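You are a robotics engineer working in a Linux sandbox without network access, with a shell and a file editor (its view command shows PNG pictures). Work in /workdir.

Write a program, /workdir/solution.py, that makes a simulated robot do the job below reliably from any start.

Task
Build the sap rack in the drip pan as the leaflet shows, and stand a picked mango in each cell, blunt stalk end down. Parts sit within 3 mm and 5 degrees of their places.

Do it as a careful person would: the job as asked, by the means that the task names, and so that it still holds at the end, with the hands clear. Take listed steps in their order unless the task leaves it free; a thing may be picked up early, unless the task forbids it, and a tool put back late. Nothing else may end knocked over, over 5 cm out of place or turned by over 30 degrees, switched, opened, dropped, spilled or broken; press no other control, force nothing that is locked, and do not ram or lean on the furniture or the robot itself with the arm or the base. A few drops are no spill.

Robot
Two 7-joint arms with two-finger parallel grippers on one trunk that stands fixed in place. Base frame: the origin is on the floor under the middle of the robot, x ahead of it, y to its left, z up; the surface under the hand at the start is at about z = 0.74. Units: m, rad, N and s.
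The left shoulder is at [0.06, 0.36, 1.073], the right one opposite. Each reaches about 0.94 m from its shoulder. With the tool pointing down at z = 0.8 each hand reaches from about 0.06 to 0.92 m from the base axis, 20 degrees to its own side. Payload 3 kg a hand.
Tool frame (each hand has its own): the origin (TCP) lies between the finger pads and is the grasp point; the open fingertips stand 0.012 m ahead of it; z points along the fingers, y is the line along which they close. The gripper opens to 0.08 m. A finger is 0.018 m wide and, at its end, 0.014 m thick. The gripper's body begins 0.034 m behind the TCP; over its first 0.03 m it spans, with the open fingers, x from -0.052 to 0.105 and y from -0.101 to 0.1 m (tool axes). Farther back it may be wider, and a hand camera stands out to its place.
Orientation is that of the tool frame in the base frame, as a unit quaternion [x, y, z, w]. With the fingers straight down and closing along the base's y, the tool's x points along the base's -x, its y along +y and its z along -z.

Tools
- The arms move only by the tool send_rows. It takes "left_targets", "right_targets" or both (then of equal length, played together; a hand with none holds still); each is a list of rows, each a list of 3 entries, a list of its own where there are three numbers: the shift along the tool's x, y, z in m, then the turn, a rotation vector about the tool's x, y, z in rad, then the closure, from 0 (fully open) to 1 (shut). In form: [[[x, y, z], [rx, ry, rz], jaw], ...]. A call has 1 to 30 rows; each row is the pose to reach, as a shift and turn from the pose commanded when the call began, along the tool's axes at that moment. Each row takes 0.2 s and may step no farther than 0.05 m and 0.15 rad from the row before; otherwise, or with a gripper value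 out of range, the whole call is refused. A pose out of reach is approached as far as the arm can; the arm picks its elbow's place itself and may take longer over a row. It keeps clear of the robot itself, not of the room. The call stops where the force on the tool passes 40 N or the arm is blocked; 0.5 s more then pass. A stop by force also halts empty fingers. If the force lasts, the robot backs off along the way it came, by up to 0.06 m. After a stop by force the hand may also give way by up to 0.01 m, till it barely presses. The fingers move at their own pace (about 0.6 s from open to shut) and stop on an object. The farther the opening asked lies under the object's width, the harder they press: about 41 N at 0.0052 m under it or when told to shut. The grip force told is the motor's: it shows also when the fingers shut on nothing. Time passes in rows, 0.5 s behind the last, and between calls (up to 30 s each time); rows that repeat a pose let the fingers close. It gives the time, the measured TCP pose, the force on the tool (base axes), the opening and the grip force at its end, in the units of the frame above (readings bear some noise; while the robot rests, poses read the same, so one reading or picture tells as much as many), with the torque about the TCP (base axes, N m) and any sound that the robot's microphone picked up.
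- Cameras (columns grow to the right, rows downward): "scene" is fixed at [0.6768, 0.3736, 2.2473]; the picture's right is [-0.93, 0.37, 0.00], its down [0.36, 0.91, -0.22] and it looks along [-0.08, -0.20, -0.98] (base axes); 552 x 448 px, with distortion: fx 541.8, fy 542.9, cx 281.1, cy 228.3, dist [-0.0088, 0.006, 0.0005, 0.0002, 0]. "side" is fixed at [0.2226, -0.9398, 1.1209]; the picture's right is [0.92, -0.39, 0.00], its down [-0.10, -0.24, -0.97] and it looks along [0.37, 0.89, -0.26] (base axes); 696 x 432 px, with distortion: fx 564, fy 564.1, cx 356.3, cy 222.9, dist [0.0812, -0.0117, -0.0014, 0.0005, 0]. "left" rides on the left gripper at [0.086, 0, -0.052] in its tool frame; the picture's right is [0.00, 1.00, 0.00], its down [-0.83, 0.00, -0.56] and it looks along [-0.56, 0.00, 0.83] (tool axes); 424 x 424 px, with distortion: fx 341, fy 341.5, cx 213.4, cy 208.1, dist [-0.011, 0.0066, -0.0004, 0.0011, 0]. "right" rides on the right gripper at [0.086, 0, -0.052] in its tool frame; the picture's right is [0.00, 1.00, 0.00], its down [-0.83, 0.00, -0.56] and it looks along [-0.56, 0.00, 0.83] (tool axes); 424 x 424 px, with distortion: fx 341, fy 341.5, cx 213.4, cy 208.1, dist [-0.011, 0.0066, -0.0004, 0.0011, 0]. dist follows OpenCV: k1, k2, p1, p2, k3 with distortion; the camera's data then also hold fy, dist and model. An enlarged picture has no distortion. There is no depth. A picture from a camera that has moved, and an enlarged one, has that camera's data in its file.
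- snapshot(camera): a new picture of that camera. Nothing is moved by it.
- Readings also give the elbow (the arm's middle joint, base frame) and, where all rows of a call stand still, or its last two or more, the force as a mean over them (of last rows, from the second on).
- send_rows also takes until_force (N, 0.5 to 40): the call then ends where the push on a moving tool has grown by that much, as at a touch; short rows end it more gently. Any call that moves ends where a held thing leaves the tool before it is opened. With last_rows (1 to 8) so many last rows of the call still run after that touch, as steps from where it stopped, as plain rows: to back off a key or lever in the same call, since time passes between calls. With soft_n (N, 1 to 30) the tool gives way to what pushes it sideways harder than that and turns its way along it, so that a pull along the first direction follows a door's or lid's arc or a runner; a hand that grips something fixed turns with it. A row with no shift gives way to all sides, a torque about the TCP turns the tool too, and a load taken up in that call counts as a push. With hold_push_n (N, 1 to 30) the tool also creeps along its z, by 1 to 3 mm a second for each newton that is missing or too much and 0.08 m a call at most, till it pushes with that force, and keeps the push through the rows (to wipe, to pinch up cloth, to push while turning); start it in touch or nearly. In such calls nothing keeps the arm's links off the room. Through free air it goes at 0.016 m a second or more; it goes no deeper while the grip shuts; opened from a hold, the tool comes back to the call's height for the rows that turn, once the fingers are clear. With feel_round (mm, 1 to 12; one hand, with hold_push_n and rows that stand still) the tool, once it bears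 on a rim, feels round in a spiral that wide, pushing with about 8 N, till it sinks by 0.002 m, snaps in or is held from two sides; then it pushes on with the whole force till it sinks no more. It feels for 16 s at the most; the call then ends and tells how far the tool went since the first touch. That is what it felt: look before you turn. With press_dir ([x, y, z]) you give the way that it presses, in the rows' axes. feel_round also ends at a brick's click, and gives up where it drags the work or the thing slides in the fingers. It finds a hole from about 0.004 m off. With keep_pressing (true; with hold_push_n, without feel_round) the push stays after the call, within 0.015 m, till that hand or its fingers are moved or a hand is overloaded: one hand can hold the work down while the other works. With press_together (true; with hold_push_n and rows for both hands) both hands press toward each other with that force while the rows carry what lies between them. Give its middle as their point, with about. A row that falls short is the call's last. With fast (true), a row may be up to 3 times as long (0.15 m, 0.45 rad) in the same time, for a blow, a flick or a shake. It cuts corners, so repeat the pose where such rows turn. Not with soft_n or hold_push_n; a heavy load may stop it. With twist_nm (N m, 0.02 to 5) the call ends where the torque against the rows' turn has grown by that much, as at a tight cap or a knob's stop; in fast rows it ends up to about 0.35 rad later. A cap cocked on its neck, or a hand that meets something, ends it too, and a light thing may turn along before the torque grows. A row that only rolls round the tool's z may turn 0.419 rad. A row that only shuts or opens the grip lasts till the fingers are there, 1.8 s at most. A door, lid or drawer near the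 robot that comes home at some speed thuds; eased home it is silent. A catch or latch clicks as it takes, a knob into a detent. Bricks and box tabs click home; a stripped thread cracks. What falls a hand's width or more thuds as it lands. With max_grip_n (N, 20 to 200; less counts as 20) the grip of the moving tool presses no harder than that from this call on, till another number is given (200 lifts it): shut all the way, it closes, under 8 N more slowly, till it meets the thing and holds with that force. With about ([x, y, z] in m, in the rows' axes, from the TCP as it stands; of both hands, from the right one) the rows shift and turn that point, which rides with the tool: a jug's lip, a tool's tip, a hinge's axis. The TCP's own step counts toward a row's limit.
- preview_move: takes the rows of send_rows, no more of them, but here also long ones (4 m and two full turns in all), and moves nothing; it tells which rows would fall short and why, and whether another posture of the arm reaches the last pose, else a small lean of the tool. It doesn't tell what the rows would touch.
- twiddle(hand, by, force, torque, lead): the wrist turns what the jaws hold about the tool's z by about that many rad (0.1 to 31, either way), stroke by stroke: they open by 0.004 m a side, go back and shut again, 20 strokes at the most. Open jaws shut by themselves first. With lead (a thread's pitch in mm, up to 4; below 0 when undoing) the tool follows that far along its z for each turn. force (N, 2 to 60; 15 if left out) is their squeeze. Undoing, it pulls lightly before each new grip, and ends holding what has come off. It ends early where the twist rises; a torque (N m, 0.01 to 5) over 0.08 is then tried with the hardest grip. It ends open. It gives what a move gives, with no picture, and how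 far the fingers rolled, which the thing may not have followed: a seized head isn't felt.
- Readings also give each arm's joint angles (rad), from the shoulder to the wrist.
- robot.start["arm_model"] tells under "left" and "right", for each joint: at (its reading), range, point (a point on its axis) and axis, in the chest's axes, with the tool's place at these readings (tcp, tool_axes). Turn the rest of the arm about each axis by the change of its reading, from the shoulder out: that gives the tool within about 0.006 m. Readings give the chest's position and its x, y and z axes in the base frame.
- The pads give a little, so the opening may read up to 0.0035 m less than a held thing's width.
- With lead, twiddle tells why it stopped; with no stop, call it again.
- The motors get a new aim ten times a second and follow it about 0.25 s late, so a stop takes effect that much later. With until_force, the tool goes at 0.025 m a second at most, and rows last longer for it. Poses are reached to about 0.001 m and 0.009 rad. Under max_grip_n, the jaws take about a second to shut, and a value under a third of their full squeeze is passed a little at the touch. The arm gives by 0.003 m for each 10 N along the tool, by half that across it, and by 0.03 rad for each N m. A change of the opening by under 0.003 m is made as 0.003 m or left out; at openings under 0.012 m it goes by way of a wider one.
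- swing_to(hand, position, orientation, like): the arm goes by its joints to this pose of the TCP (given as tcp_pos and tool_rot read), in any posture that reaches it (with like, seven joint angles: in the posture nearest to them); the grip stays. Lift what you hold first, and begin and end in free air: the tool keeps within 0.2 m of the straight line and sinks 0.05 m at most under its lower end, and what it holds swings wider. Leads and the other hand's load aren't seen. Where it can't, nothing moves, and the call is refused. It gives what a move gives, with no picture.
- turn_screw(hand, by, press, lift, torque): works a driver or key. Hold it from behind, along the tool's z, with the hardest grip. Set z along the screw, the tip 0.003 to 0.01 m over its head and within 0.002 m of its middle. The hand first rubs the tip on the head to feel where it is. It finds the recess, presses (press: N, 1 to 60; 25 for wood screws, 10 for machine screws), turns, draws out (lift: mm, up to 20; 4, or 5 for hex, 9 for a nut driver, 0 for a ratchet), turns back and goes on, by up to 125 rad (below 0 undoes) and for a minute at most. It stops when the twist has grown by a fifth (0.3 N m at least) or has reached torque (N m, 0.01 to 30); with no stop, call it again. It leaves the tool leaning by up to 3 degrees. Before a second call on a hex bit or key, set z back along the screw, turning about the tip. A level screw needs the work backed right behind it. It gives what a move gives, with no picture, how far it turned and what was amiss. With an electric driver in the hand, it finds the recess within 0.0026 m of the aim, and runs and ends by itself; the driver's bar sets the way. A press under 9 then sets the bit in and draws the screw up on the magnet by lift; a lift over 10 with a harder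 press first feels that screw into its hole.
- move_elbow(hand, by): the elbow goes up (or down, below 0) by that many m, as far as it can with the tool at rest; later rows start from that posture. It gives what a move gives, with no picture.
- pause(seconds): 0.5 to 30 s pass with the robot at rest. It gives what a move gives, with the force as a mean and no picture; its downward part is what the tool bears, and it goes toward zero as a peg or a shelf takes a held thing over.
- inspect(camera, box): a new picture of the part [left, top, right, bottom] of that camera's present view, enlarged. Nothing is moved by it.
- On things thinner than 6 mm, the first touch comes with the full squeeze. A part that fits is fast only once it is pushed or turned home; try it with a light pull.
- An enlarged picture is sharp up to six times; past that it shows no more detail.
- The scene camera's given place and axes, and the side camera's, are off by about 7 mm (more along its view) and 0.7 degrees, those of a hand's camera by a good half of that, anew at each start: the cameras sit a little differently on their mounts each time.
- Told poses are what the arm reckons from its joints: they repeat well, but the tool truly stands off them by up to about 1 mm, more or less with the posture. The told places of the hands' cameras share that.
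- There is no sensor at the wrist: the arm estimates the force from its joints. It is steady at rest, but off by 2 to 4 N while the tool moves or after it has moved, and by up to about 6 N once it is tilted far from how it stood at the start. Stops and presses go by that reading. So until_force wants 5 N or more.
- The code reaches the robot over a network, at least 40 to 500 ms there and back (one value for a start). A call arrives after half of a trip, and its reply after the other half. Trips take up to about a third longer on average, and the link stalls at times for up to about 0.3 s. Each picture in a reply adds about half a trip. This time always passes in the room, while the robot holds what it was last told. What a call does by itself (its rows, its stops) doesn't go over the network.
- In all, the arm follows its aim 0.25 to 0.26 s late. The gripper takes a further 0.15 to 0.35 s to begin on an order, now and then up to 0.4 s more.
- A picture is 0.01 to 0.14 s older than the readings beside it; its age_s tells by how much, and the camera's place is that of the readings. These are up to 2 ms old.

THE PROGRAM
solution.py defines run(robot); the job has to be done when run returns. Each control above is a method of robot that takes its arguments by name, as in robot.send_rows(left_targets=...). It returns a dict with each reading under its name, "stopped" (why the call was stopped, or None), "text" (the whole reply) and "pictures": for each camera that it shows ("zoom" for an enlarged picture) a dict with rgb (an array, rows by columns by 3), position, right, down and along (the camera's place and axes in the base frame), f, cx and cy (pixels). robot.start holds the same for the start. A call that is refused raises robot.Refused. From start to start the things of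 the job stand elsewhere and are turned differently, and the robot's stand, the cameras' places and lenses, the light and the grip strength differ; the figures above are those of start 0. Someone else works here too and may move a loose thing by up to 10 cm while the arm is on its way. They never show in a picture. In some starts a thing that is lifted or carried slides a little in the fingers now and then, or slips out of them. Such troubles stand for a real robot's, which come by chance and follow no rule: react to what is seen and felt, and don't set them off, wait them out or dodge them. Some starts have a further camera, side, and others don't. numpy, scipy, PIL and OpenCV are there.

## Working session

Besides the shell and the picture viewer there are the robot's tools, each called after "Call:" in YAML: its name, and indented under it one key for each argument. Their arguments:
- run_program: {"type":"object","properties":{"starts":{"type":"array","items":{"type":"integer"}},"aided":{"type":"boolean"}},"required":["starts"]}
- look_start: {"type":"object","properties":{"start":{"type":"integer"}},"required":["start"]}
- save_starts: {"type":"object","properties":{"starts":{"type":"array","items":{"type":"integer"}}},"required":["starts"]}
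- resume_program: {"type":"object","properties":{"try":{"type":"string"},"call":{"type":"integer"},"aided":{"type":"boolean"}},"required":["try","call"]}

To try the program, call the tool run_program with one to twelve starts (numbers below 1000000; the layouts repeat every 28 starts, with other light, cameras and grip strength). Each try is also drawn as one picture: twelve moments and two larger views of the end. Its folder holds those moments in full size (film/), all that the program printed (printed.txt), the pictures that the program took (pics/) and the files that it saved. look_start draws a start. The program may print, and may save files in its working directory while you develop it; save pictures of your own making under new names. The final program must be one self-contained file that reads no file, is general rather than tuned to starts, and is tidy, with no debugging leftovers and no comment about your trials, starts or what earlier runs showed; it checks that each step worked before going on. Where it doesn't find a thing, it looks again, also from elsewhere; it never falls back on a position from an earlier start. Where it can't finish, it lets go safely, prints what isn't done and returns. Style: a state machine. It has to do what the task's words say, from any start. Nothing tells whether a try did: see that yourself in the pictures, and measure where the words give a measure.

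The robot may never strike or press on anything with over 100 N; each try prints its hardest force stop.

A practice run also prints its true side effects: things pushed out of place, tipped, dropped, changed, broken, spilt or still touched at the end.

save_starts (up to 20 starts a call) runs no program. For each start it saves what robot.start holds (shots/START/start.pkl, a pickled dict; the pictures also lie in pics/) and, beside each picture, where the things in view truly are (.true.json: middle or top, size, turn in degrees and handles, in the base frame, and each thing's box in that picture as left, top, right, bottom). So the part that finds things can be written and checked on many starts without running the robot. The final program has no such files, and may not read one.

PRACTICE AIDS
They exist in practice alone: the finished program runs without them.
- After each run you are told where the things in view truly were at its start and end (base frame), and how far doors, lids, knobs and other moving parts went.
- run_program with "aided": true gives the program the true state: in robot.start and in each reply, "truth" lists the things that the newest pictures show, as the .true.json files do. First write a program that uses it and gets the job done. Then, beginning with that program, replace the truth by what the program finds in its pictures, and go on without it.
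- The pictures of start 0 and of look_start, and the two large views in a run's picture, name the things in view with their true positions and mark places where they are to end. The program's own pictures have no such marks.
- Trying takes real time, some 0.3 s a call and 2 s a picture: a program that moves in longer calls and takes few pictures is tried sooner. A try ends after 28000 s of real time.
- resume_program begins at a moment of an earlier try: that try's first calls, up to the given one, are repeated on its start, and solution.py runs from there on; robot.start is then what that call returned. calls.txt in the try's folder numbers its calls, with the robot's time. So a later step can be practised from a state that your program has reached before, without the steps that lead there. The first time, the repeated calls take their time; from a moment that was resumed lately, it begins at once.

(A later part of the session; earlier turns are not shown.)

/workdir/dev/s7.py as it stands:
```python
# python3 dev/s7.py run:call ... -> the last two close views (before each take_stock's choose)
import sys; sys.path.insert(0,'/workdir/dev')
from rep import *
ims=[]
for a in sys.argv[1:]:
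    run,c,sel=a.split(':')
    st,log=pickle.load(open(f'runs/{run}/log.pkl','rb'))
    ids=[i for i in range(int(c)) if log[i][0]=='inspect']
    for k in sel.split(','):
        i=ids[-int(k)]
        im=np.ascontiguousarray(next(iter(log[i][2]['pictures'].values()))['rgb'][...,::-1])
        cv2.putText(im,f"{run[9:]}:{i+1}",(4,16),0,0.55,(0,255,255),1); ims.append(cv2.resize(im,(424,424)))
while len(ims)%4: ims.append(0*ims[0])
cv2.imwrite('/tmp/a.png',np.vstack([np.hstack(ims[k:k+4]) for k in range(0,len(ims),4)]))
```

Call:
run_program:
  starts: [67,68,70,72,73,74]
  aided: true

```text
start 67: the program ran to its end; ended at 1356 s after 903 calls; force stops 0; side effects: none; picture: runs/037_start67/film.png
truly, at the start (base frame, m): drip pan middle [0.467, 0.12, 0.753], turned 162.0 degrees; end plate middle [0.479, -0.209, 0.795], turned 4.0 degrees; end plate middle [0.482, -0.251, 0.795], turned 4.0 degrees; cell divider middle [0.471, -0.083, 0.766], turned 4.0 degrees; cell divider middle [0.473, -0.125, 0.766], turned 4.0 degrees; cell divider middle [0.476, -0.167, 0.766], turned 4.0 degrees; bearer rod middle [0.542, 0.478, 0.761], turned -112.0 degrees; side rail middle [0.621, 0.445, 0.766], turned -112.0 degrees; bearer rod middle [0.581, 0.462, 0.761], turned -112.0 degrees; side rail middle [0.659, 0.429, 0.766], turned -112.0 degrees; picked mango middle [0.643, -0.076, 0.763], turned 3.0 degrees; picked mango middle [0.713, -0.182, 0.763], turned 26.0 degrees; picked mango middle [0.584, -0.357, 0.763], turned -13.0 degrees; picked mango middle [0.733, 0.159, 0.763], turned -108.0 degrees; plate stand middle [0.476, -0.167, 0.75], turned -86.0 degrees; rail rest middle [0.601, 0.453, 0.751], turned -112.0 degrees
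truly, at the end (base frame, m): drip pan middle [0.467, 0.12, 0.753], turned 162.0 degrees; end plate middle [0.598, 0.077, 0.792], turned 72.0 degrees; end plate middle [0.336, 0.163, 0.792], turned -108.0 degrees; cell divider middle [0.402, 0.142, 0.822], turned 72.0 degrees; cell divider middle [0.533, 0.099, 0.822], turned 72.0 degrees; cell divider middle [0.468, 0.12, 0.822], turned 72.0 degrees; bearer rod middle [0.472, 0.137, 0.784], turned -18.0 degrees; side rail middle [0.478, 0.153, 0.822], turned -18.0 degrees; bearer rod middle [0.461, 0.103, 0.784], turned -18.0 degrees; side rail middle [0.456, 0.087, 0.821], turned 162.0 degrees; picked mango middle [0.501, 0.112, 0.84], turned -7.0 degrees; picked mango middle [0.433, 0.134, 0.839], turned -10.0 degrees; picked mango middle [0.568, 0.091, 0.842], turned -73.0 degrees; picked mango middle [0.373, 0.15, 0.838], turned 152.0 degrees
carry: the bearer rod has slipped out of the fingers
choose: one bearer rod is missing
choose: one bearer rod is missing
carry: the side rail has slipped out of the fingers
insert: the side rail does not go into its place
choose: one side rail is missing
The rack is built and the mangoes stand in it.

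start 68: the program ran to its end; ended at 1309 s after 768 calls; force stops 0; side effects: none; picture: runs/037_start68/film.png
truly, at the start (base frame, m): drip pan middle [0.593, 0.043, 0.753], turned -97.0 degrees; end plate middle [0.548, -0.332, 0.795], turned 31.0 degrees; end plate middle [0.569, -0.369, 0.795], turned 31.0 degrees; cell divider middle [0.484, -0.224, 0.766], turned 31.0 degrees; cell divider middle [0.505, -0.26, 0.766], turned 31.0 degrees; cell divider middle [0.526, -0.296, 0.766], turned 31.0 degrees; bearer rod middle [0.508, 0.451, 0.761], turned -100.0 degrees; side rail middle [0.591, 0.436, 0.766], turned -100.0 degrees; bearer rod middle [0.549, 0.444, 0.761], turned -100.0 degrees; side rail middle [0.632, 0.429, 0.766], turned -100.0 degrees; picked mango middle [0.774, -0.174, 0.763], turned -6.0 degrees; picked mango middle [0.79, -0.283, 0.763], turned 2.0 degrees; picked mango middle [0.706, -0.41, 0.763], turned -8.0 degrees; picked mango middle [0.754, -0.047, 0.763], turned -67.0 degrees; plate stand middle [0.526, -0.296, 0.75], turned -59.0 degrees; rail rest middle [0.57, 0.44, 0.751], turned -100.0 degrees
truly, at the end (base frame, m): drip pan middle [0.593, 0.043, 0.753], turned -97.0 degrees; end plate middle [0.612, 0.18, 0.792], turned 173.0 degrees; end plate middle [0.576, -0.094, 0.792], turned -7.0 degrees; cell divider middle [0.594, 0.044, 0.822], turned 173.0 degrees; cell divider middle [0.585, -0.025, 0.822], turned -8.0 degrees; cell divider middle [0.603, 0.112, 0.822], turned 173.0 degrees; bearer rod middle [0.612, 0.042, 0.784], turned -97.0 degrees; side rail middle [0.56, 0.048, 0.822], turned -97.0 degrees; bearer rod middle [0.577, 0.045, 0.784], turned 83.0 degrees; side rail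 middle [0.629, 0.039, 0.822], turned -97.0 degrees; picked mango middle [0.585, -0.062, 0.841], turned 159.0 degrees; picked mango middle [0.605, 0.077, 0.84], turned 165.0 degrees; picked mango middle [0.593, 0.012, 0.839], turned -97.0 degrees; picked mango middle [0.603, 0.148, 0.841], turned -9.0 degrees
carry: the bearer rod has slipped out of the fingers
carry: the side rail has slipped out of the fingers
The rack is built and the mangoes stand in it.

start 70: the program ran to its end; ended at 1376 s after 747 calls; force stops 0; side effects: none; picture: runs/037_start70/film.png
truly, at the start (base frame, m): drip pan middle [0.405, 0.096, 0.753], turned -140.0 degrees; end plate middle [0.505, -0.257, 0.795], turned 2.0 degrees; end plate middle [0.506, -0.299, 0.795], turned 2.0 degrees; cell divider middle [0.501, -0.132, 0.766], turned 2.0 degrees; cell divider middle [0.502, -0.174, 0.766], turned 2.0 degrees; cell divider middle [0.503, -0.216, 0.766], turned 2.0 degrees; bearer rod middle [0.455, 0.462, 0.761], turned -99.0 degrees; side rail middle [0.538, 0.449, 0.766], turned -99.0 degrees; bearer rod middle [0.496, 0.456, 0.761], turned -99.0 degrees; side rail middle [0.58, 0.442, 0.766], turned -99.0 degrees; picked mango middle [0.767, -0.119, 0.763], turned 5.0 degrees; picked mango middle [0.753, -0.211, 0.763], turned 5.0 degrees; picked mango middle [0.784, -0.3, 0.763], turned -2.0 degrees; picked mango middle [0.735, 0.138, 0.763], turned -120.0 degrees; rail rest middle [0.518, 0.452, 0.751], turned -99.0 degrees; plate stand middle [0.503, -0.216, 0.75], turned -88.0 degrees
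truly, at the end (base frame, m): drip pan middle [0.405, 0.096, 0.753], turned -140.0 degrees; end plate middle [0.51, 0.187, 0.792], turned 131.0 degrees; end plate middle [0.3, 0.008, 0.792], turned 130.0 degrees; cell divider middle [0.501, -0.132, 0.766], turned 2.0 degrees; cell divider middle [0.502, -0.174, 0.766], turned 2.0 degrees; cell divider middle [0.503, -0.216, 0.766], turned 2.0 degrees; bearer rod middle [0.417, 0.086, 0.784], turned 40.0 degrees; side rail middle [0.382, 0.124, 0.822], turned -140.0 degrees; bearer rod middle [0.395, 0.111, 0.784], turned -140.0 degrees; side rail middle [0.433, 0.024, 0.785], turned 14.0 degrees; picked mango middle [0.767, -0.119, 0.763], turned 5.0 degrees; picked mango middle [0.753, -0.211, 0.763], turned 5.0 degrees; picked mango middle [0.784, -0.3, 0.763], turned -2.0 degrees; picked mango middle [0.735, 0.138, 0.763], turned -120.0 degrees
carry: the bearer rod has slipped out of the fingers
grasp: a thing has slipped out of the fingers
carry: the side rail has slipped out of the fingers
choose: there is no way to bring the next side rail to the rack
choose: there is no way to bring the next side rail to the rack
choose: there is no way to bring the next side rail to the rack
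choose: there is no way to bring the next side rail to the rack
choose: there is no way to bring the next side rail to the rack
choose: there is no way to bring the next side rail to the rack
choose: there is no way to bring the next side rail to the rack
choose: there is no way to bring the next side rail to the rack
choose: there is no way to bring the next side rail to the rack
choose: there is no way to bring the next side rail to the rack
Not seen in place: side rail, cell divider, cell divider, cell divider, mango, mango, mango, mango.

start 72: the program ran to its end; ended at 1014 s after 603 calls; force stops 0; side effects: none; picture: runs/037_start72/film.png
truly, at the start (base frame, m): drip pan middle [0.545, 0.026, 0.753], turned -81.0 degrees; end plate middle [0.558, -0.349, 0.795], turned -7.0 degrees; end plate middle [0.553, -0.391, 0.795], turned -7.0 degrees; cell divider middle [0.574, -0.224, 0.766], turned -7.0 degrees; cell divider middle [0.569, -0.266, 0.766], turned -7.0 degrees; cell divider middle [0.563, -0.307, 0.766], turned -7.0 degrees; bearer rod middle [0.641, 0.365, 0.761], turned -97.0 degrees; side rail middle [0.725, 0.355, 0.766], turned -97.0 degrees; bearer rod middle [0.683, 0.36, 0.761], turned -97.0 degrees; side rail middle [0.767, 0.351, 0.766], turned -97.0 degrees; picked mango middle [0.731, -0.149, 0.763], turned -15.0 degrees; picked mango middle [0.724, -0.274, 0.763], turned -8.0 degrees; picked mango middle [0.806, -0.386, 0.763], turned -31.0 degrees; picked mango middle [0.727, -0.004, 0.763], turned -92.0 degrees; plate stand middle [0.563, -0.307, 0.75], turned -97.0 degrees; rail rest middle [0.704, 0.358, 0.751], turned -97.0 degrees
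truly, at the end (base frame, m): drip pan middle [0.545, 0.026, 0.753], turned -81.0 degrees; end plate middle [0.522, 0.162, 0.792], turned 10.0 degrees; end plate middle [0.568, -0.11, 0.792], turned 9.0 degrees; cell divider middle [0.534, 0.094, 0.822], turned 9.0 degrees; cell divider middle [0.545, 0.026, 0.822], turned 9.0 degrees; cell divider middle [0.556, -0.042, 0.822], turned 10.0 degrees; bearer rod middle [0.563, 0.029, 0.784], turned -80.0 degrees; side rail middle [0.579, 0.032, 0.822], turned 100.0 degrees; bearer rod middle [0.528, 0.021, 0.784], turned -80.0 degrees; side rail middle [0.511, 0.02, 0.821], turned -80.0 degrees; picked mango middle [0.568, -0.076, 0.841], turned 179.0 degrees; picked mango middle [0.541, 0.059, 0.84], turned 67.0 degrees; picked mango middle [0.552, -0.002, 0.839], turned -65.0 degrees; picked mango middle [0.53, 0.132, 0.839], turned -66.0 degrees
carry: the bearer rod has slipped out of the fingers
carry: the side rail has slipped out of the fingers
The rack is built and the mangoes stand in it.

start 73: the program ran to its end; ended at 1098 s after 600 calls; force stops 0; side effects: none; picture: runs/037_start73/film.png
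truly, at the start (base frame, m): drip pan middle [0.539, 0.119, 0.753], turned -167.0 degrees; end plate middle [0.485, -0.179, 0.795], turned 20.0 degrees; end plate middle [0.499, -0.219, 0.795], turned 20.0 degrees; cell divider middle [0.442, -0.061, 0.766], turned 20.0 degrees; cell divider middle [0.456, -0.1, 0.766], turned 20.0 degrees; cell divider middle [0.471, -0.14, 0.766], turned 20.0 degrees; bearer rod middle [0.61, 0.48, 0.761], turned -110.0 degrees; side rail middle [0.689, 0.451, 0.766], turned -110.0 degrees; bearer rod middle [0.649, 0.466, 0.761], turned -110.0 degrees; side rail middle [0.728, 0.436, 0.766], turned -110.0 degrees; picked mango middle [0.643, -0.125, 0.763], turned 2.0 degrees; picked mango middle [0.818, -0.127, 0.763], turned 0.0 degrees; picked mango middle [0.7, -0.276, 0.763], turned 31.0 degrees; picked mango middle [0.774, -0.005, 0.763], turned -92.0 degrees; plate stand middle [0.471, -0.14, 0.75], turned -70.0 degrees; rail rest middle [0.669, 0.458, 0.751], turned -110.0 degrees
truly, at the end (base frame, m): drip pan middle [0.539, 0.119, 0.753], turned -167.0 degrees; end plate middle [0.674, 0.15, 0.792], turned 103.0 degrees; end plate middle [0.404, 0.09, 0.792], turned 103.0 degrees; cell divider middle [0.442, -0.061, 0.766], turned 20.0 degrees; cell divider middle [0.456, -0.1, 0.766], turned 20.0 degrees; cell divider middle [0.471, -0.14, 0.766], turned 20.0 degrees; bearer rod middle [0.575, 0.487, 0.758], turned -76.0 degrees; side rail middle [0.689, 0.451, 0.766], turned -110.0 degrees; bearer rod middle [0.534, 0.136, 0.784], turned 13.0 degrees; side rail middle [0.728, 0.437, 0.766], turned -110.0 degrees; picked mango middle [0.643, -0.125, 0.763], turned 2.0 degrees; picked mango middle [0.818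, -0.127, 0.763], turned 0.0 degrees; picked mango middle [0.7, -0.276, 0.763], turned 31.0 degrees; picked mango middle [0.774, -0.005, 0.763], turned -92.0 degrees
carry: the bearer rod has slipped out of the fingers
choose: there is no way to bring the next bearer rod to the rack
choose: one bearer rod is missing
choose: one bearer rod is missing
choose: one bearer rod is missing
choose: one bearer rod is missing
choose: one bearer rod is missing
choose: one bearer rod is missing
choose: one bearer rod is missing
choose: one bearer rod is missing
choose: one bearer rod is missing
choose: one bearer rod is missing
choose: one bearer rod is missing
Not seen in place: bearer rod, side rail, side rail, cell divider, cell divider, cell divider, mango, mango, mango, mango.

start 74: the program ran to its end; ended at 1149 s after 687 calls; force stops 0; side effects: none; picture: runs/037_start74/film.png
truly, at the start (base frame, m): drip pan middle [0.552, 0.065, 0.753], turned -46.0 degrees; end plate middle [0.461, -0.318, 0.795], turned -17.0 degrees; end plate middle [0.449, -0.358, 0.795], turned -17.0 degrees; cell divider middle [0.498, -0.197, 0.766], turned -17.0 degrees; cell divider middle [0.485, -0.237, 0.766], turned -17.0 degrees; cell divider middle [0.473, -0.278, 0.766], turned -17.0 degrees; bearer rod middle [0.501, 0.406, 0.761], turned -76.0 degrees; side rail middle [0.583, 0.426, 0.766], turned -76.0 degrees; bearer rod middle [0.541, 0.416, 0.761], turned -76.0 degrees; side rail middle [0.624, 0.437, 0.766], turned -76.0 degrees; picked mango middle [0.705, -0.177, 0.763], turned 3.0 degrees; picked mango middle [0.661, -0.27, 0.763], turned -14.0 degrees; picked mango middle [0.828, -0.341, 0.763], turned 31.0 degrees; picked mango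 middle [0.764, 0.119, 0.763], turned -83.0 degrees; plate stand middle [0.473, -0.278, 0.75], turned -107.0 degrees; rail rest middle [0.562, 0.421, 0.751], turned -76.0 degrees
truly, at the end (base frame, m): drip pan middle [0.552, 0.065, 0.753], turned -46.0 degrees; end plate middle [0.647, -0.035, 0.792], turned 44.0 degrees; end plate middle [0.457, 0.165, 0.792], turned 44.0 degrees; cell divider middle [0.6, 0.016, 0.821], turned 44.0 degrees; cell divider middle [0.552, 0.065, 0.821], turned 43.0 degrees; cell divider middle [0.504, 0.115, 0.821], turned 44.0 degrees; bearer rod middle [0.565, 0.077, 0.784], turned -46.0 degrees; side rail middle [0.527, 0.041, 0.821], turned -46.0 degrees; bearer rod middle [0.539, 0.053, 0.784], turned -46.0 degrees; side rail middle [0.577, 0.089, 0.821], turned -46.0 degrees; picked mango middle [0.577, 0.041, 0.84], turned 8.0 degrees; picked mango middle [0.48, 0.144, 0.839], turned -24.0 degrees; picked mango middle [0.628, -0.007, 0.841], turned -164.0 degrees; picked mango middle [0.531, 0.092, 0.839], turned -36.0 degrees
carry: the bearer rod has slipped out of the fingers
carry: the side rail has slipped out of the fingers
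The rack is built and the mangoes stand in it.
```

```bash
cd /workdir; for s in 67 68 70 72 73 74; do echo "-- $s"; grep "NOTE\|SETBACK" runs/037_start$s/debug.txt | cut -c1-110 | head -11; done
```

```text
-- 67
[149] NOTE SABOTAGE bearer rod way
[153] NOTE lies [([522, 192, 799], 44), ([581, 462, 761], 11)]
[153] SETBACK the bearer rod has slipped out of the fingers
[234] SETBACK one bearer rod is missing
[267] SETBACK one bearer rod is missing
[369] NOTE SABOTAGE side rail way
[372] NOTE lies [([620, 446, 766], 0), ([624, 330, 780], 0)]
[372] SETBACK the side rail has slipped out of the fingers
[476] SETBACK the side rail does not go into its place
[532] SETBACK one side rail is missing
-- 68
[147] NOTE SABOTAGE bearer rod way
[151] NOTE lies [([627, 168, 782], 101), ([549, 444, 761], 9)]
[151] SETBACK the bearer rod has slipped out of the fingers
[364] NOTE SABOTAGE side rail store
[367] NOTE lies [([607, 433, 765], 90), ([629, 39, 821], 0)]
[367] SETBACK the side rail has slipped out of the fingers
[404] NOTE rescue left side rail cost 1.0
-- 70
[147] NOTE SABOTAGE bearer rod way
[151] NOTE lies [([446, 120, 806], 25), ([496, 456, 761], 11)]
[151] SETBACK the bearer rod has slipped out of the fingers
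[288] NOTE lost send_rows [577. 442. 872.] 
[288] SETBACK a thing has slipped out of the fingers
[324] NOTE rescue left side rail cost 0.5
[355] NOTE SABOTAGE side rail way
[359] NOTE lies [([537, 449, 766], 0), ([433, 24, 785], 169)]
[359] SETBACK the side rail has slipped out of the fingers
[437] SETBACK there is no way to bring the next side rail to the rack
[468] SETBACK there is no way to bring the next side rail to the rack
-- 72
[176] NOTE SABOTAGE bearer rod goal
[180] NOTE lies [([562, 28, 784], 11), ([529, 22, 784], 34)]
[180] SETBACK the bearer rod has slipped out of the fingers
[222] NOTE SABOTAGE side rail goal
[229] NOTE lies [([580, 32, 821], 0), ([766, 351, 766], 0)]
[229] SETBACK the side rail has slipped out of the fingers
-- 73
[143] NOTE SABOTAGE bearer rod way
[147] NOTE lies [([599, 352, 768], 104), ([649, 466, 761], 11)]
[147] SETBACK the bearer rod has slipped out of the fingers
[219] SETBACK there is no way to bring the next bearer rod to the rack
[252] SETBACK one bearer rod is missing
[287] SETBACK one bearer rod is missing
[320] SETBACK one bearer rod is missing
[355] SETBACK one bearer rod is missing
[390] SETBACK one bearer rod is missing
[423] SETBACK one bearer rod is missing
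[458] SETBACK one bearer rod is missing
-- 74
[182] NOTE SABOTAGE bearer rod way
[185] NOTE lies [([565, 76, 784], 11), ([571, 302, 761], 13)]
[185] SETBACK the bearer rod has slipped out of the fingers
[317] NOTE SABOTAGE side rail goal
[321] NOTE lies [([583, 427, 766], 0), ([577, 89, 821], 0)]
[321] SETBACK the side rail has slipped out of the fingers
```

```bash
cd /workdir; awk -F'[][]' '$2>=160 && $2<=260' runs/037_start73/debug.txt | grep "rod\|plan\|SETB" | cut -c1-150 | head -30; echo; awk -F'[][]' '$2>=160 && $2<=300' runs/037_start67/debug.txt | grep "rod share" | awk '$6>0.4' | cut -c1-150 | head -20;  python3 dev/s7.py 037_start73:252:6,3,2,1 037_start67:267:4,3 037_start70:468:4,3 037_start67:476:2,1 037_start67:510:2,1
```

```text
[173] fit128 bearer rod share 0.59 moved [ 0.13  0.09  0.04  0.   -0.01 -0.01] at [649.78 464.74 761.48] -110.4
[173] fit129 bearer rod share 0.59 moved [ 0.02  0.02  0.03  0.   -0.01 -0.  ] at [649.8  464.72 761.51] -110.4
[173] fit130 bearer rod share 0.59 moved [ 0.13  0.09  0.04  0.   -0.01 -0.01] at [649.78 464.74 761.48] -110.4
[173] fit152 bearer rod share 0.08 moved [-0.    0.   -1.07 -0.    1.07  0.  ] at [541.92 103.04 783.08] 12.7
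[173] fit153 bearer rod share 0.11 moved [-0.   -0.01 -0.99 -0.    0.7   0.  ] at [541.9  103.02 782.08] 12.7
[173] fit154 bearer rod share 0.31 moved [ 0.   -0.05 -0.98  0.   -0.99  0.01] at [541.82 103.13 818.17] 12.7
[173] fit155 bearer rod share 0.09 moved [ 0.   -0.01 -0.86 -0.    0.79 -0.  ] at [534.44 136.19 783.13] 12.7
[173] fit156 bearer rod share 0.12 moved [-0.    0.02 -0.95 -0.    1.32  0.01] at [534.42 136.2  782.18] 12.7
[173] fit157 bearer rod share 0.16 moved [-0.    0.02  1.26  0.   -0.21 -0.  ] at [534.16 136.34 820.21] 12.8
[180] fit158 bearer rod share 0.01 moved [ 0.02  0.09 -0.   -0.    0.01  0.08] at [610.05 479.52 761.22] -110.3
[180] fit159 bearer rod share 0.02 moved [ 0.02  0.11  0.   -0.01  0.01  0.11] at [610.15 479.45 761.22] -110.2
[180] fit160 bearer rod share 0.02 moved [ 0.09 -0.07  0.01  0.    0.01 -0.11] at [603.76 463.11 761.27] -110.5
[180] fit161 bearer rod share 0.60 moved [-0.33  0.72 -1.51 -1.85  0.03 -0.13] at [599.53 352.66 768.01] -72.5
[180]    bearer rod None [649.78 464.74 761.48] -110.4 up 1.0
[180]    bearer rod None [599.53 352.66 768.01] -72.5 up 1.0
[180] plan left bearer rod seat 1 cost 3.7 lean 0 x 0 camx 1.0 az 90 [ 0.24  0.16  0.2   2.31 -0.05  0.67 -2.45]
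[186] fit163 bearer rod share 0.40 moved [ 0.17 -0.06 -0.02  0.07 -0.03  0.08] at [649.88 465.42 761.64] -110.3
[188] fit165 bearer rod share 0.49 moved [ 1.48 -0.14 -0.06 -0.01 -0.02  0.1 ] at [649.42 464.12 761.89] -110.3
[209] fit167 bearer rod share 0.76 moved [-0.67 -0.02 -0.16  0.    0.04  0.02] at [533.15 135.82 853.54] 12.6
[219] fit169 bearer rod share 0.74 moved [ 0.    0.    1.25 -0.    0.09  0.  ] at [535.29 136.53 785.19] 12.7
[219] fit170 bearer rod share 0.74 moved [ 0.   -0.    0.23 -0.   -0.07  0.  ] at [535.29 136.54 785.42] 12.7
[219] fit171 bearer rod share 0.74 moved [ 0.    0.    1.25 -0.    0.09  0.  ] at [535.29 136.53 785.19] 12.7
[219] SEAT bearer rod 1 [0.   0.   1.25] [0.09 0.  ]
[219] SETBACK there is no way to bring the next bearer rod to the rack
[245] fit210 bearer rod share 0.18 moved [ 0.    0.04  0.1  -0.    1.29 -0.01] at [541.85 103.03 784.14] 12.6
[245] fit211 bearer rod share 0.20 moved [-0.    0.01 -0.72 -0.    1.14 -0.01] at [541.83 103.04 783.43] 12.6
[245] fit212 bearer rod share 0.32 moved [ 0.   -0.03 -0.11  0.   -0.81 -0.01] at [541.85 103.13 818.93] 12.6
[252] fit213 bearer rod share 0.01 moved [ 0.08  0.03  0.    0.   -0.   -0.04] at [609.38 479.9  761.62] -110.5
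[252] fit214 bearer rod share 0.01 moved [ 0.06  0.05  0.    0.   -0.   -0.05] at [609.4  479.83 761.62] -110.5
[252] fit215 bearer rod share 0.02 moved [ 0.02  0.03 -0.02  0.   -0.   -0.02] at [601.53 458.87 761.64] -110.5

[178] fit130 bearer rod share 0.68 moved [ 0.33  0.19  0.02 -0.02  0.05  0.  ] at [581.05 461.08 761.29] -112.2
[178] fit131 bearer rod share 0.68 moved [ 0.1   0.06  0.01 -0.01  0.04 -0.  ] at [581.06 460.96 761.31] -112.2
[178] fit132 bearer rod share 0.68 moved [ 0.33  0.19  0.02 -0.02  0.05  0.  ] at [581.05 461.08 761.29] -112.2
[185] fit163 bearer rod share 0.49 moved [-1.02 -0.06 -0.94  0.59 -0.17  0.05] at [519.85 192.67 800.67] 143.5
[191] fit165 bearer rod share 0.59 moved [ 0.21 -0.21 -0.    0.    0.04 -0.07] at [581.26 460.21 761.42] -112.3
[193] fit167 bearer rod share 0.74 moved [ 1.94 -0.05 -0.08 -0.02 -0.01  0.11] at [579.97 458.91 761.56] -112.1
[214] fit169 bearer rod share 0.78 moved [-2.26  0.    0.24  0.    0.19  0.  ] at [459.76 104.2  855.73] -17.9
[222] fit173 bearer rod share 0.79 moved [-0.83 -0.01 -0.22  0.   -0.16  0.01] at [461.26 103.59 853.47] -17.9
[234] fit175 bearer rod share 0.60 moved [ 0.    0.    1.46 -0.    0.08 -0.  ] at [461.86 103.74 785.6 ] -18.0
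[234] fit176 bearer rod share 0.64 moved [ 0.   -0.    0.19 -0.    0.09 -0.  ] at [461.86 103.74 785.79] -18.0
[234] fit177 bearer rod share 0.64 moved [ 0.   -0.01 -0.78 -0.    0.2  -0.  ] at [461.86 103.73 785.86] -18.0
[267] fit227 bearer rod share 0.52 moved [-0.69  0.31 -0.72 -1.89 -0.91  0.12] at [514.36 193.96 799.47] 143.0
```

View /tmp/a.png

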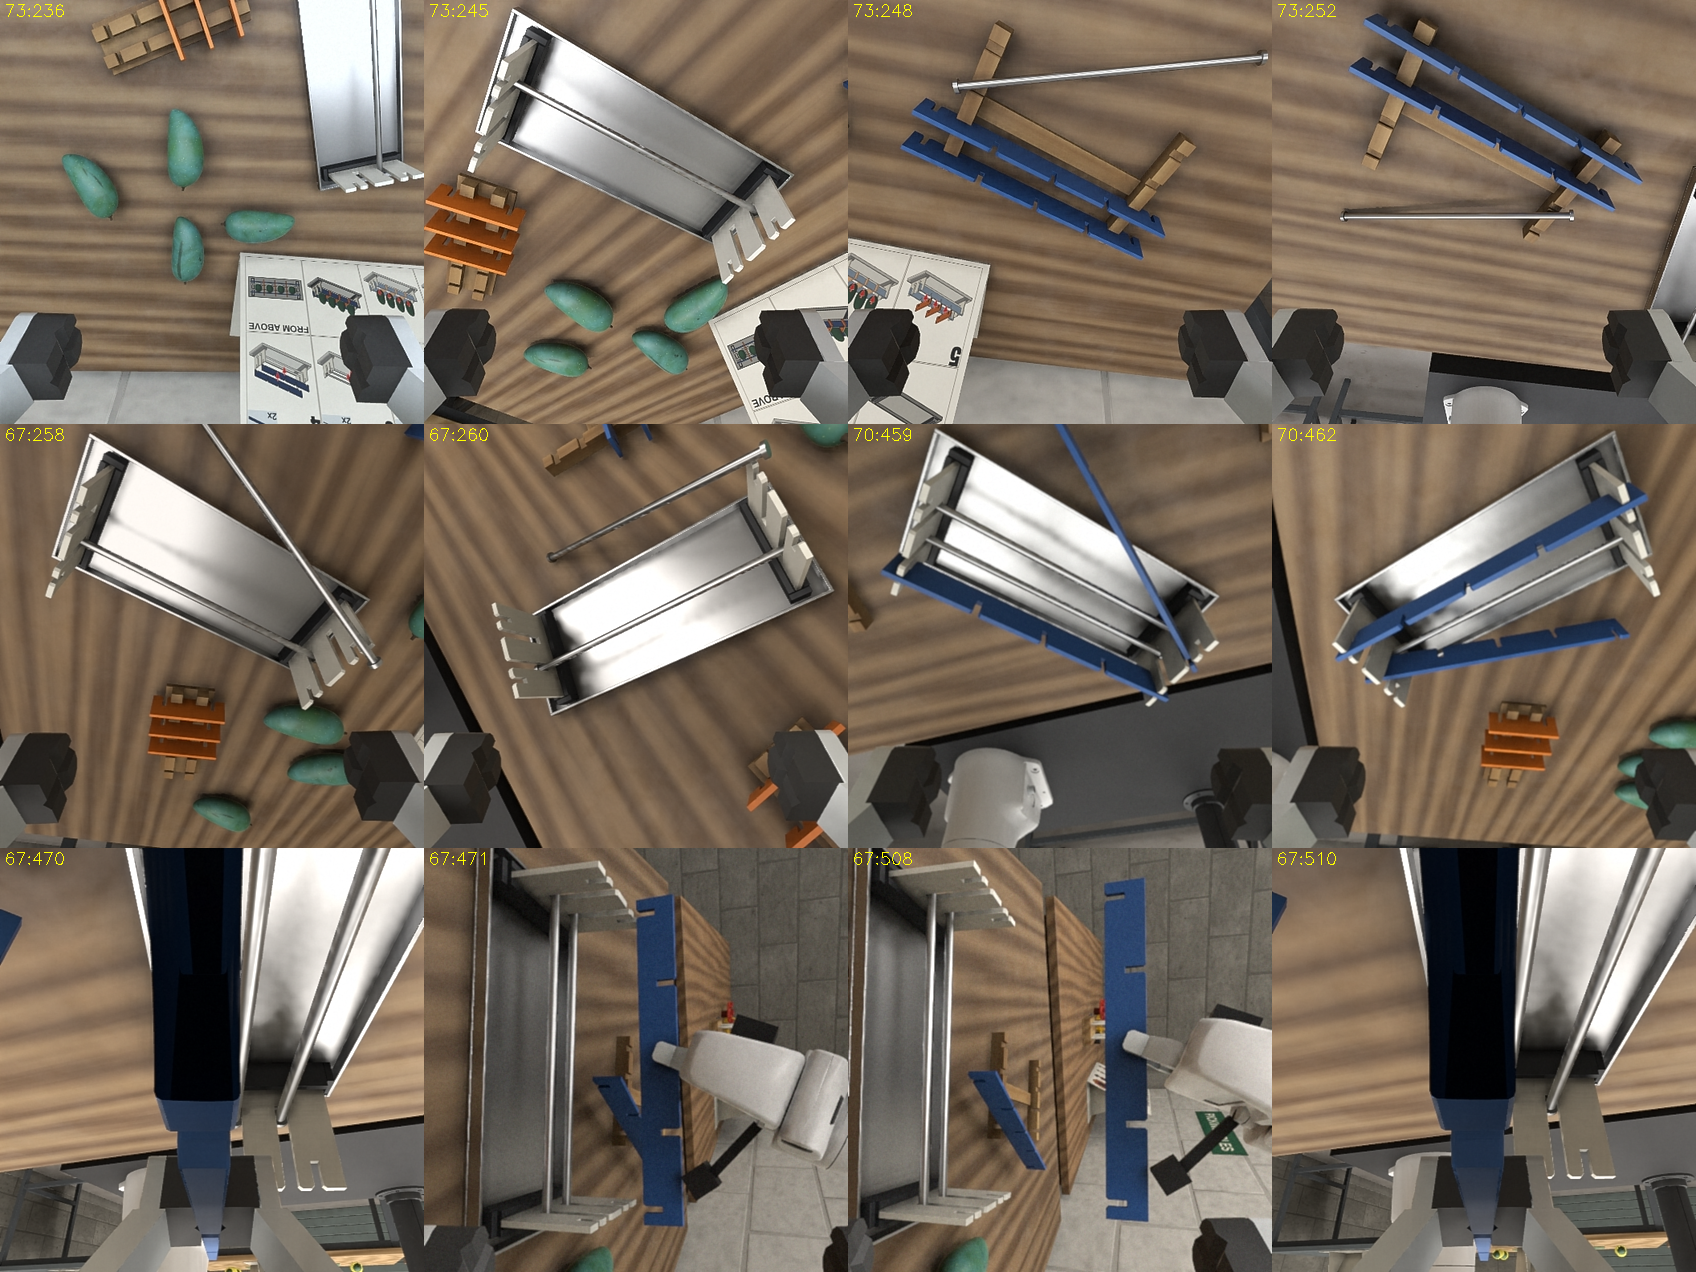

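```bash
cd /workdir; awk -F'[][]' '$2>=252' runs/037_start73/debug.txt | grep "rod share" | awk '$6>0.35' | cut -c1-150 | head -8; awk -F'[][]' '$2>=400 && $2<=478' runs/037_start67/debug.txt | grep -v "mango\|divider\|leaflet\|stand\|share 0.[0-3]" | cut -c1-150 | tail -42
```

```text
[252] fit219 bearer rod share 0.55 moved [ 1.03  0.47 -0.69 -2.75  0.21 -0.15] at [575.63 487.3  757.34] -76.2
[287] fit265 bearer rod share 0.52 moved [-1.8  -0.73 -1.17 -1.95 -0.26 -0.13] at [575.54 487.14 757.75] 103.8
[320] fit311 bearer rod share 0.47 moved [-1.69 -0.47 -0.61  4.85 -0.5  -0.09] at [575.27 487.16 758.13] 103.8
[355] fit361 bearer rod share 0.50 moved [-1.5  -0.8  -0.61  3.84 -0.23 -0.17] at [576.   486.76 758.57] 103.7
[390] fit407 bearer rod share 0.45 moved [ 1.46  0.74 -0.57 -0.72  0.54 -0.13] at [575.84 487.25 757.6 ] -76.2
[423] fit455 bearer rod share 0.50 moved [ 2.62  1.09 -1.28  4.07  0.55 -0.19] at [575.78 487.53 757.29] -76.3
[458] fit503 bearer rod share 0.53 moved [ 2.85  0.38 -0.05  2.57  0.23 -0.17] at [574.79 487.49 757.58] -76.3
[493] fit549 bearer rod share 0.39 moved [-1.82 -0.12  0.73 -1.81 -0.28 -0.29] at [575.17 486.64 758.72] 103.7
[405] plan left side rail seat 0 cost 4.0 lean -24 x 0 camx 0.9 az -90 [ 0.3   0.14  0.15  2.15  0.04  1.28 -3.03]
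[405] == approach cpu 128s real 445s
[406] left at [ 684.6  462.  1045.1] F [-0.7  0.8  1.2] w 0.0148 g 0.0
[412] fit345 rail rest share 1.00 moved [-0.73 -0.05  0.07  0.    0.01 -0.02] at [600.47 453.3  740.29] -112.3
[412] fit346 side rail share 1.00 moved [ 0.05 -0.01  0.03 -0.01  0.05  0.  ] at [619.47 445.6  748.21] -112.3
[414] fit347 rail rest share 1.00 moved [ 0.63  0.1   0.12  0.   -0.   -0.12] at [600.32 452.69 740.42] -112.4
[414] fit348 side rail share 1.00 moved [ 0.07  0.04  0.04  0.07 -0.02 -0.  ] at [619.32 444.87 748.38] -112.4
[414] == grasp cpu 128s real 451s
[418] left at [619.1 445.4 777.8] F [0.6 1.  3.3] w 0.0148 g 0.0
[422] left at [619.5 444.8 777.6] F [-0.2  0.7  7.7] w 0.0048 g 29.0
[423] left at [620.1 444.6 798. ] F [ 1.3  1.6 -0.1] w 0.0048 g 28.9
[424] left at [619.9 444.2 801.2] F [1.7 0.9 0.1] w 0.0048 g 29.2
[425] == carry cpu 128s real 456s
[433] right at [ 300.1 -580.2 1180. ] F [1.6 2.6 0.9] w 0.0801 g 0.1
[436] fit349 drip pan share 0.80 moved [-0.58  0.01 -0.1  -0.01  0.03  0.01] at [466.87 119.84 739.37] 162.0
[436] fit350 side rail share 0.98 moved [ 2.4  -0.06 -1.5   0.18  0.28 -0.06] at [479.35 152.31 931.69] -18.3
[436] == insert cpu 129s real 468s
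[439] fit351 drip pan share 0.83 moved [ 0.46  0.25  0.06 -0.05  0.04 -0.2 ] at [466.36 119.74 739.42] 161.8
[439] fit352 side rail share 0.83 moved [-0.21 -0.    0.07  0.01  0.11  0.01] at [477.48 151.9  847.98] -18.0
[443] stopped: stopped in row 14 (left hand): the force on the tool changed by as much as was asked; the commanded pose now l
[443] left at [475.7 152.8 845.7] F [ 4.2 -0.6 -0.3] w 0.0048 g 28.7
[447] fit353 drip pan share 0.71 moved [-0.1  -0.11  0.12 -0.03  0.02 -0.12] at [466.49 119.82 739.54] 161.7
[447] fit354 side rail share 0.85 moved [-4.16  0.    0.16 -0.02  2.06 -0.  ] at [473.66 154.8  847.55] -17.9
[451] stopped: stopped in row 14 (left hand): the force on the tool changed by as much as was asked; the commanded pose now l
[451] left at [479.4 152.3 844.8] F [-0.3  1.1  1.1] w 0.0048 g 29.3
[455] fit355 drip pan share 0.55 moved [ 0.34  0.16  0.37 -0.01  0.01  0.06] at [466.12 119.77 739.91] 161.8
[455] fit356 side rail share 0.79 moved [ 3.8  -0.01  0.46  0.04 -1.58  0.03] at [480.63 151.67 848.03] -18.3
[459] stopped: stopped in row 15 (left hand): the force on the tool changed by as much as was asked; the commanded pose now l
[459] left at [476.2 152.9 844.6] F [ 3.7 -0.7  1.3] w 0.0048 g 29.0
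[463] fit357 drip pan share 0.72 moved [-0.22 -0.16 -0.18 -0.04  0.03 -0.16] at [466.38 119.85 739.74] 161.6
[463] fit358 side rail share 0.75 moved [-3.88 -0.02 -0.25 -0.01  2.41  0.01] at [471.27 153.96 847.74] -18.2
[467] stopped: stopped in row 14 (left hand): the force on the tool changed by as much as was asked; the commanded pose now l
[467] left at [479.  151.8 845. ] F [-1.   1.   1.3] w 0.0048 g 28.4
[471] fit359 drip pan share 0.56 moved [-0.1  -0.07  0.41 -0.03 -0.01  0.09] at [466.49 119.89 740.15] 161.7
[471] fit360 side rail share 0.81 moved [ 3.84  0.03  0.33 -0.05 -1.83  0.07] at [480.82 151.74 847.62] -18.4
[475] stopped: stopped in row 12 (left hand): the force on the tool changed by as much as was asked; the commanded pose now l
[475] left at [474.3 153.4 851.1] F [0.4 0.9 2. ] w 0.0048 g 28.6
[476] SETBACK the side rail does not go into its place
[476] == recover cpu 131s real 501s
[477] right at [ 480.6 -138.1  979.7] F [-0.7  0.6  1.7] w 0.0801 g 0.0
[478] left at [472.6 154.  980.1] F [ 0.5 -0.4  0.3] w 0.0048 g 29.3
[478] == survey cpu 131s real 505s
```

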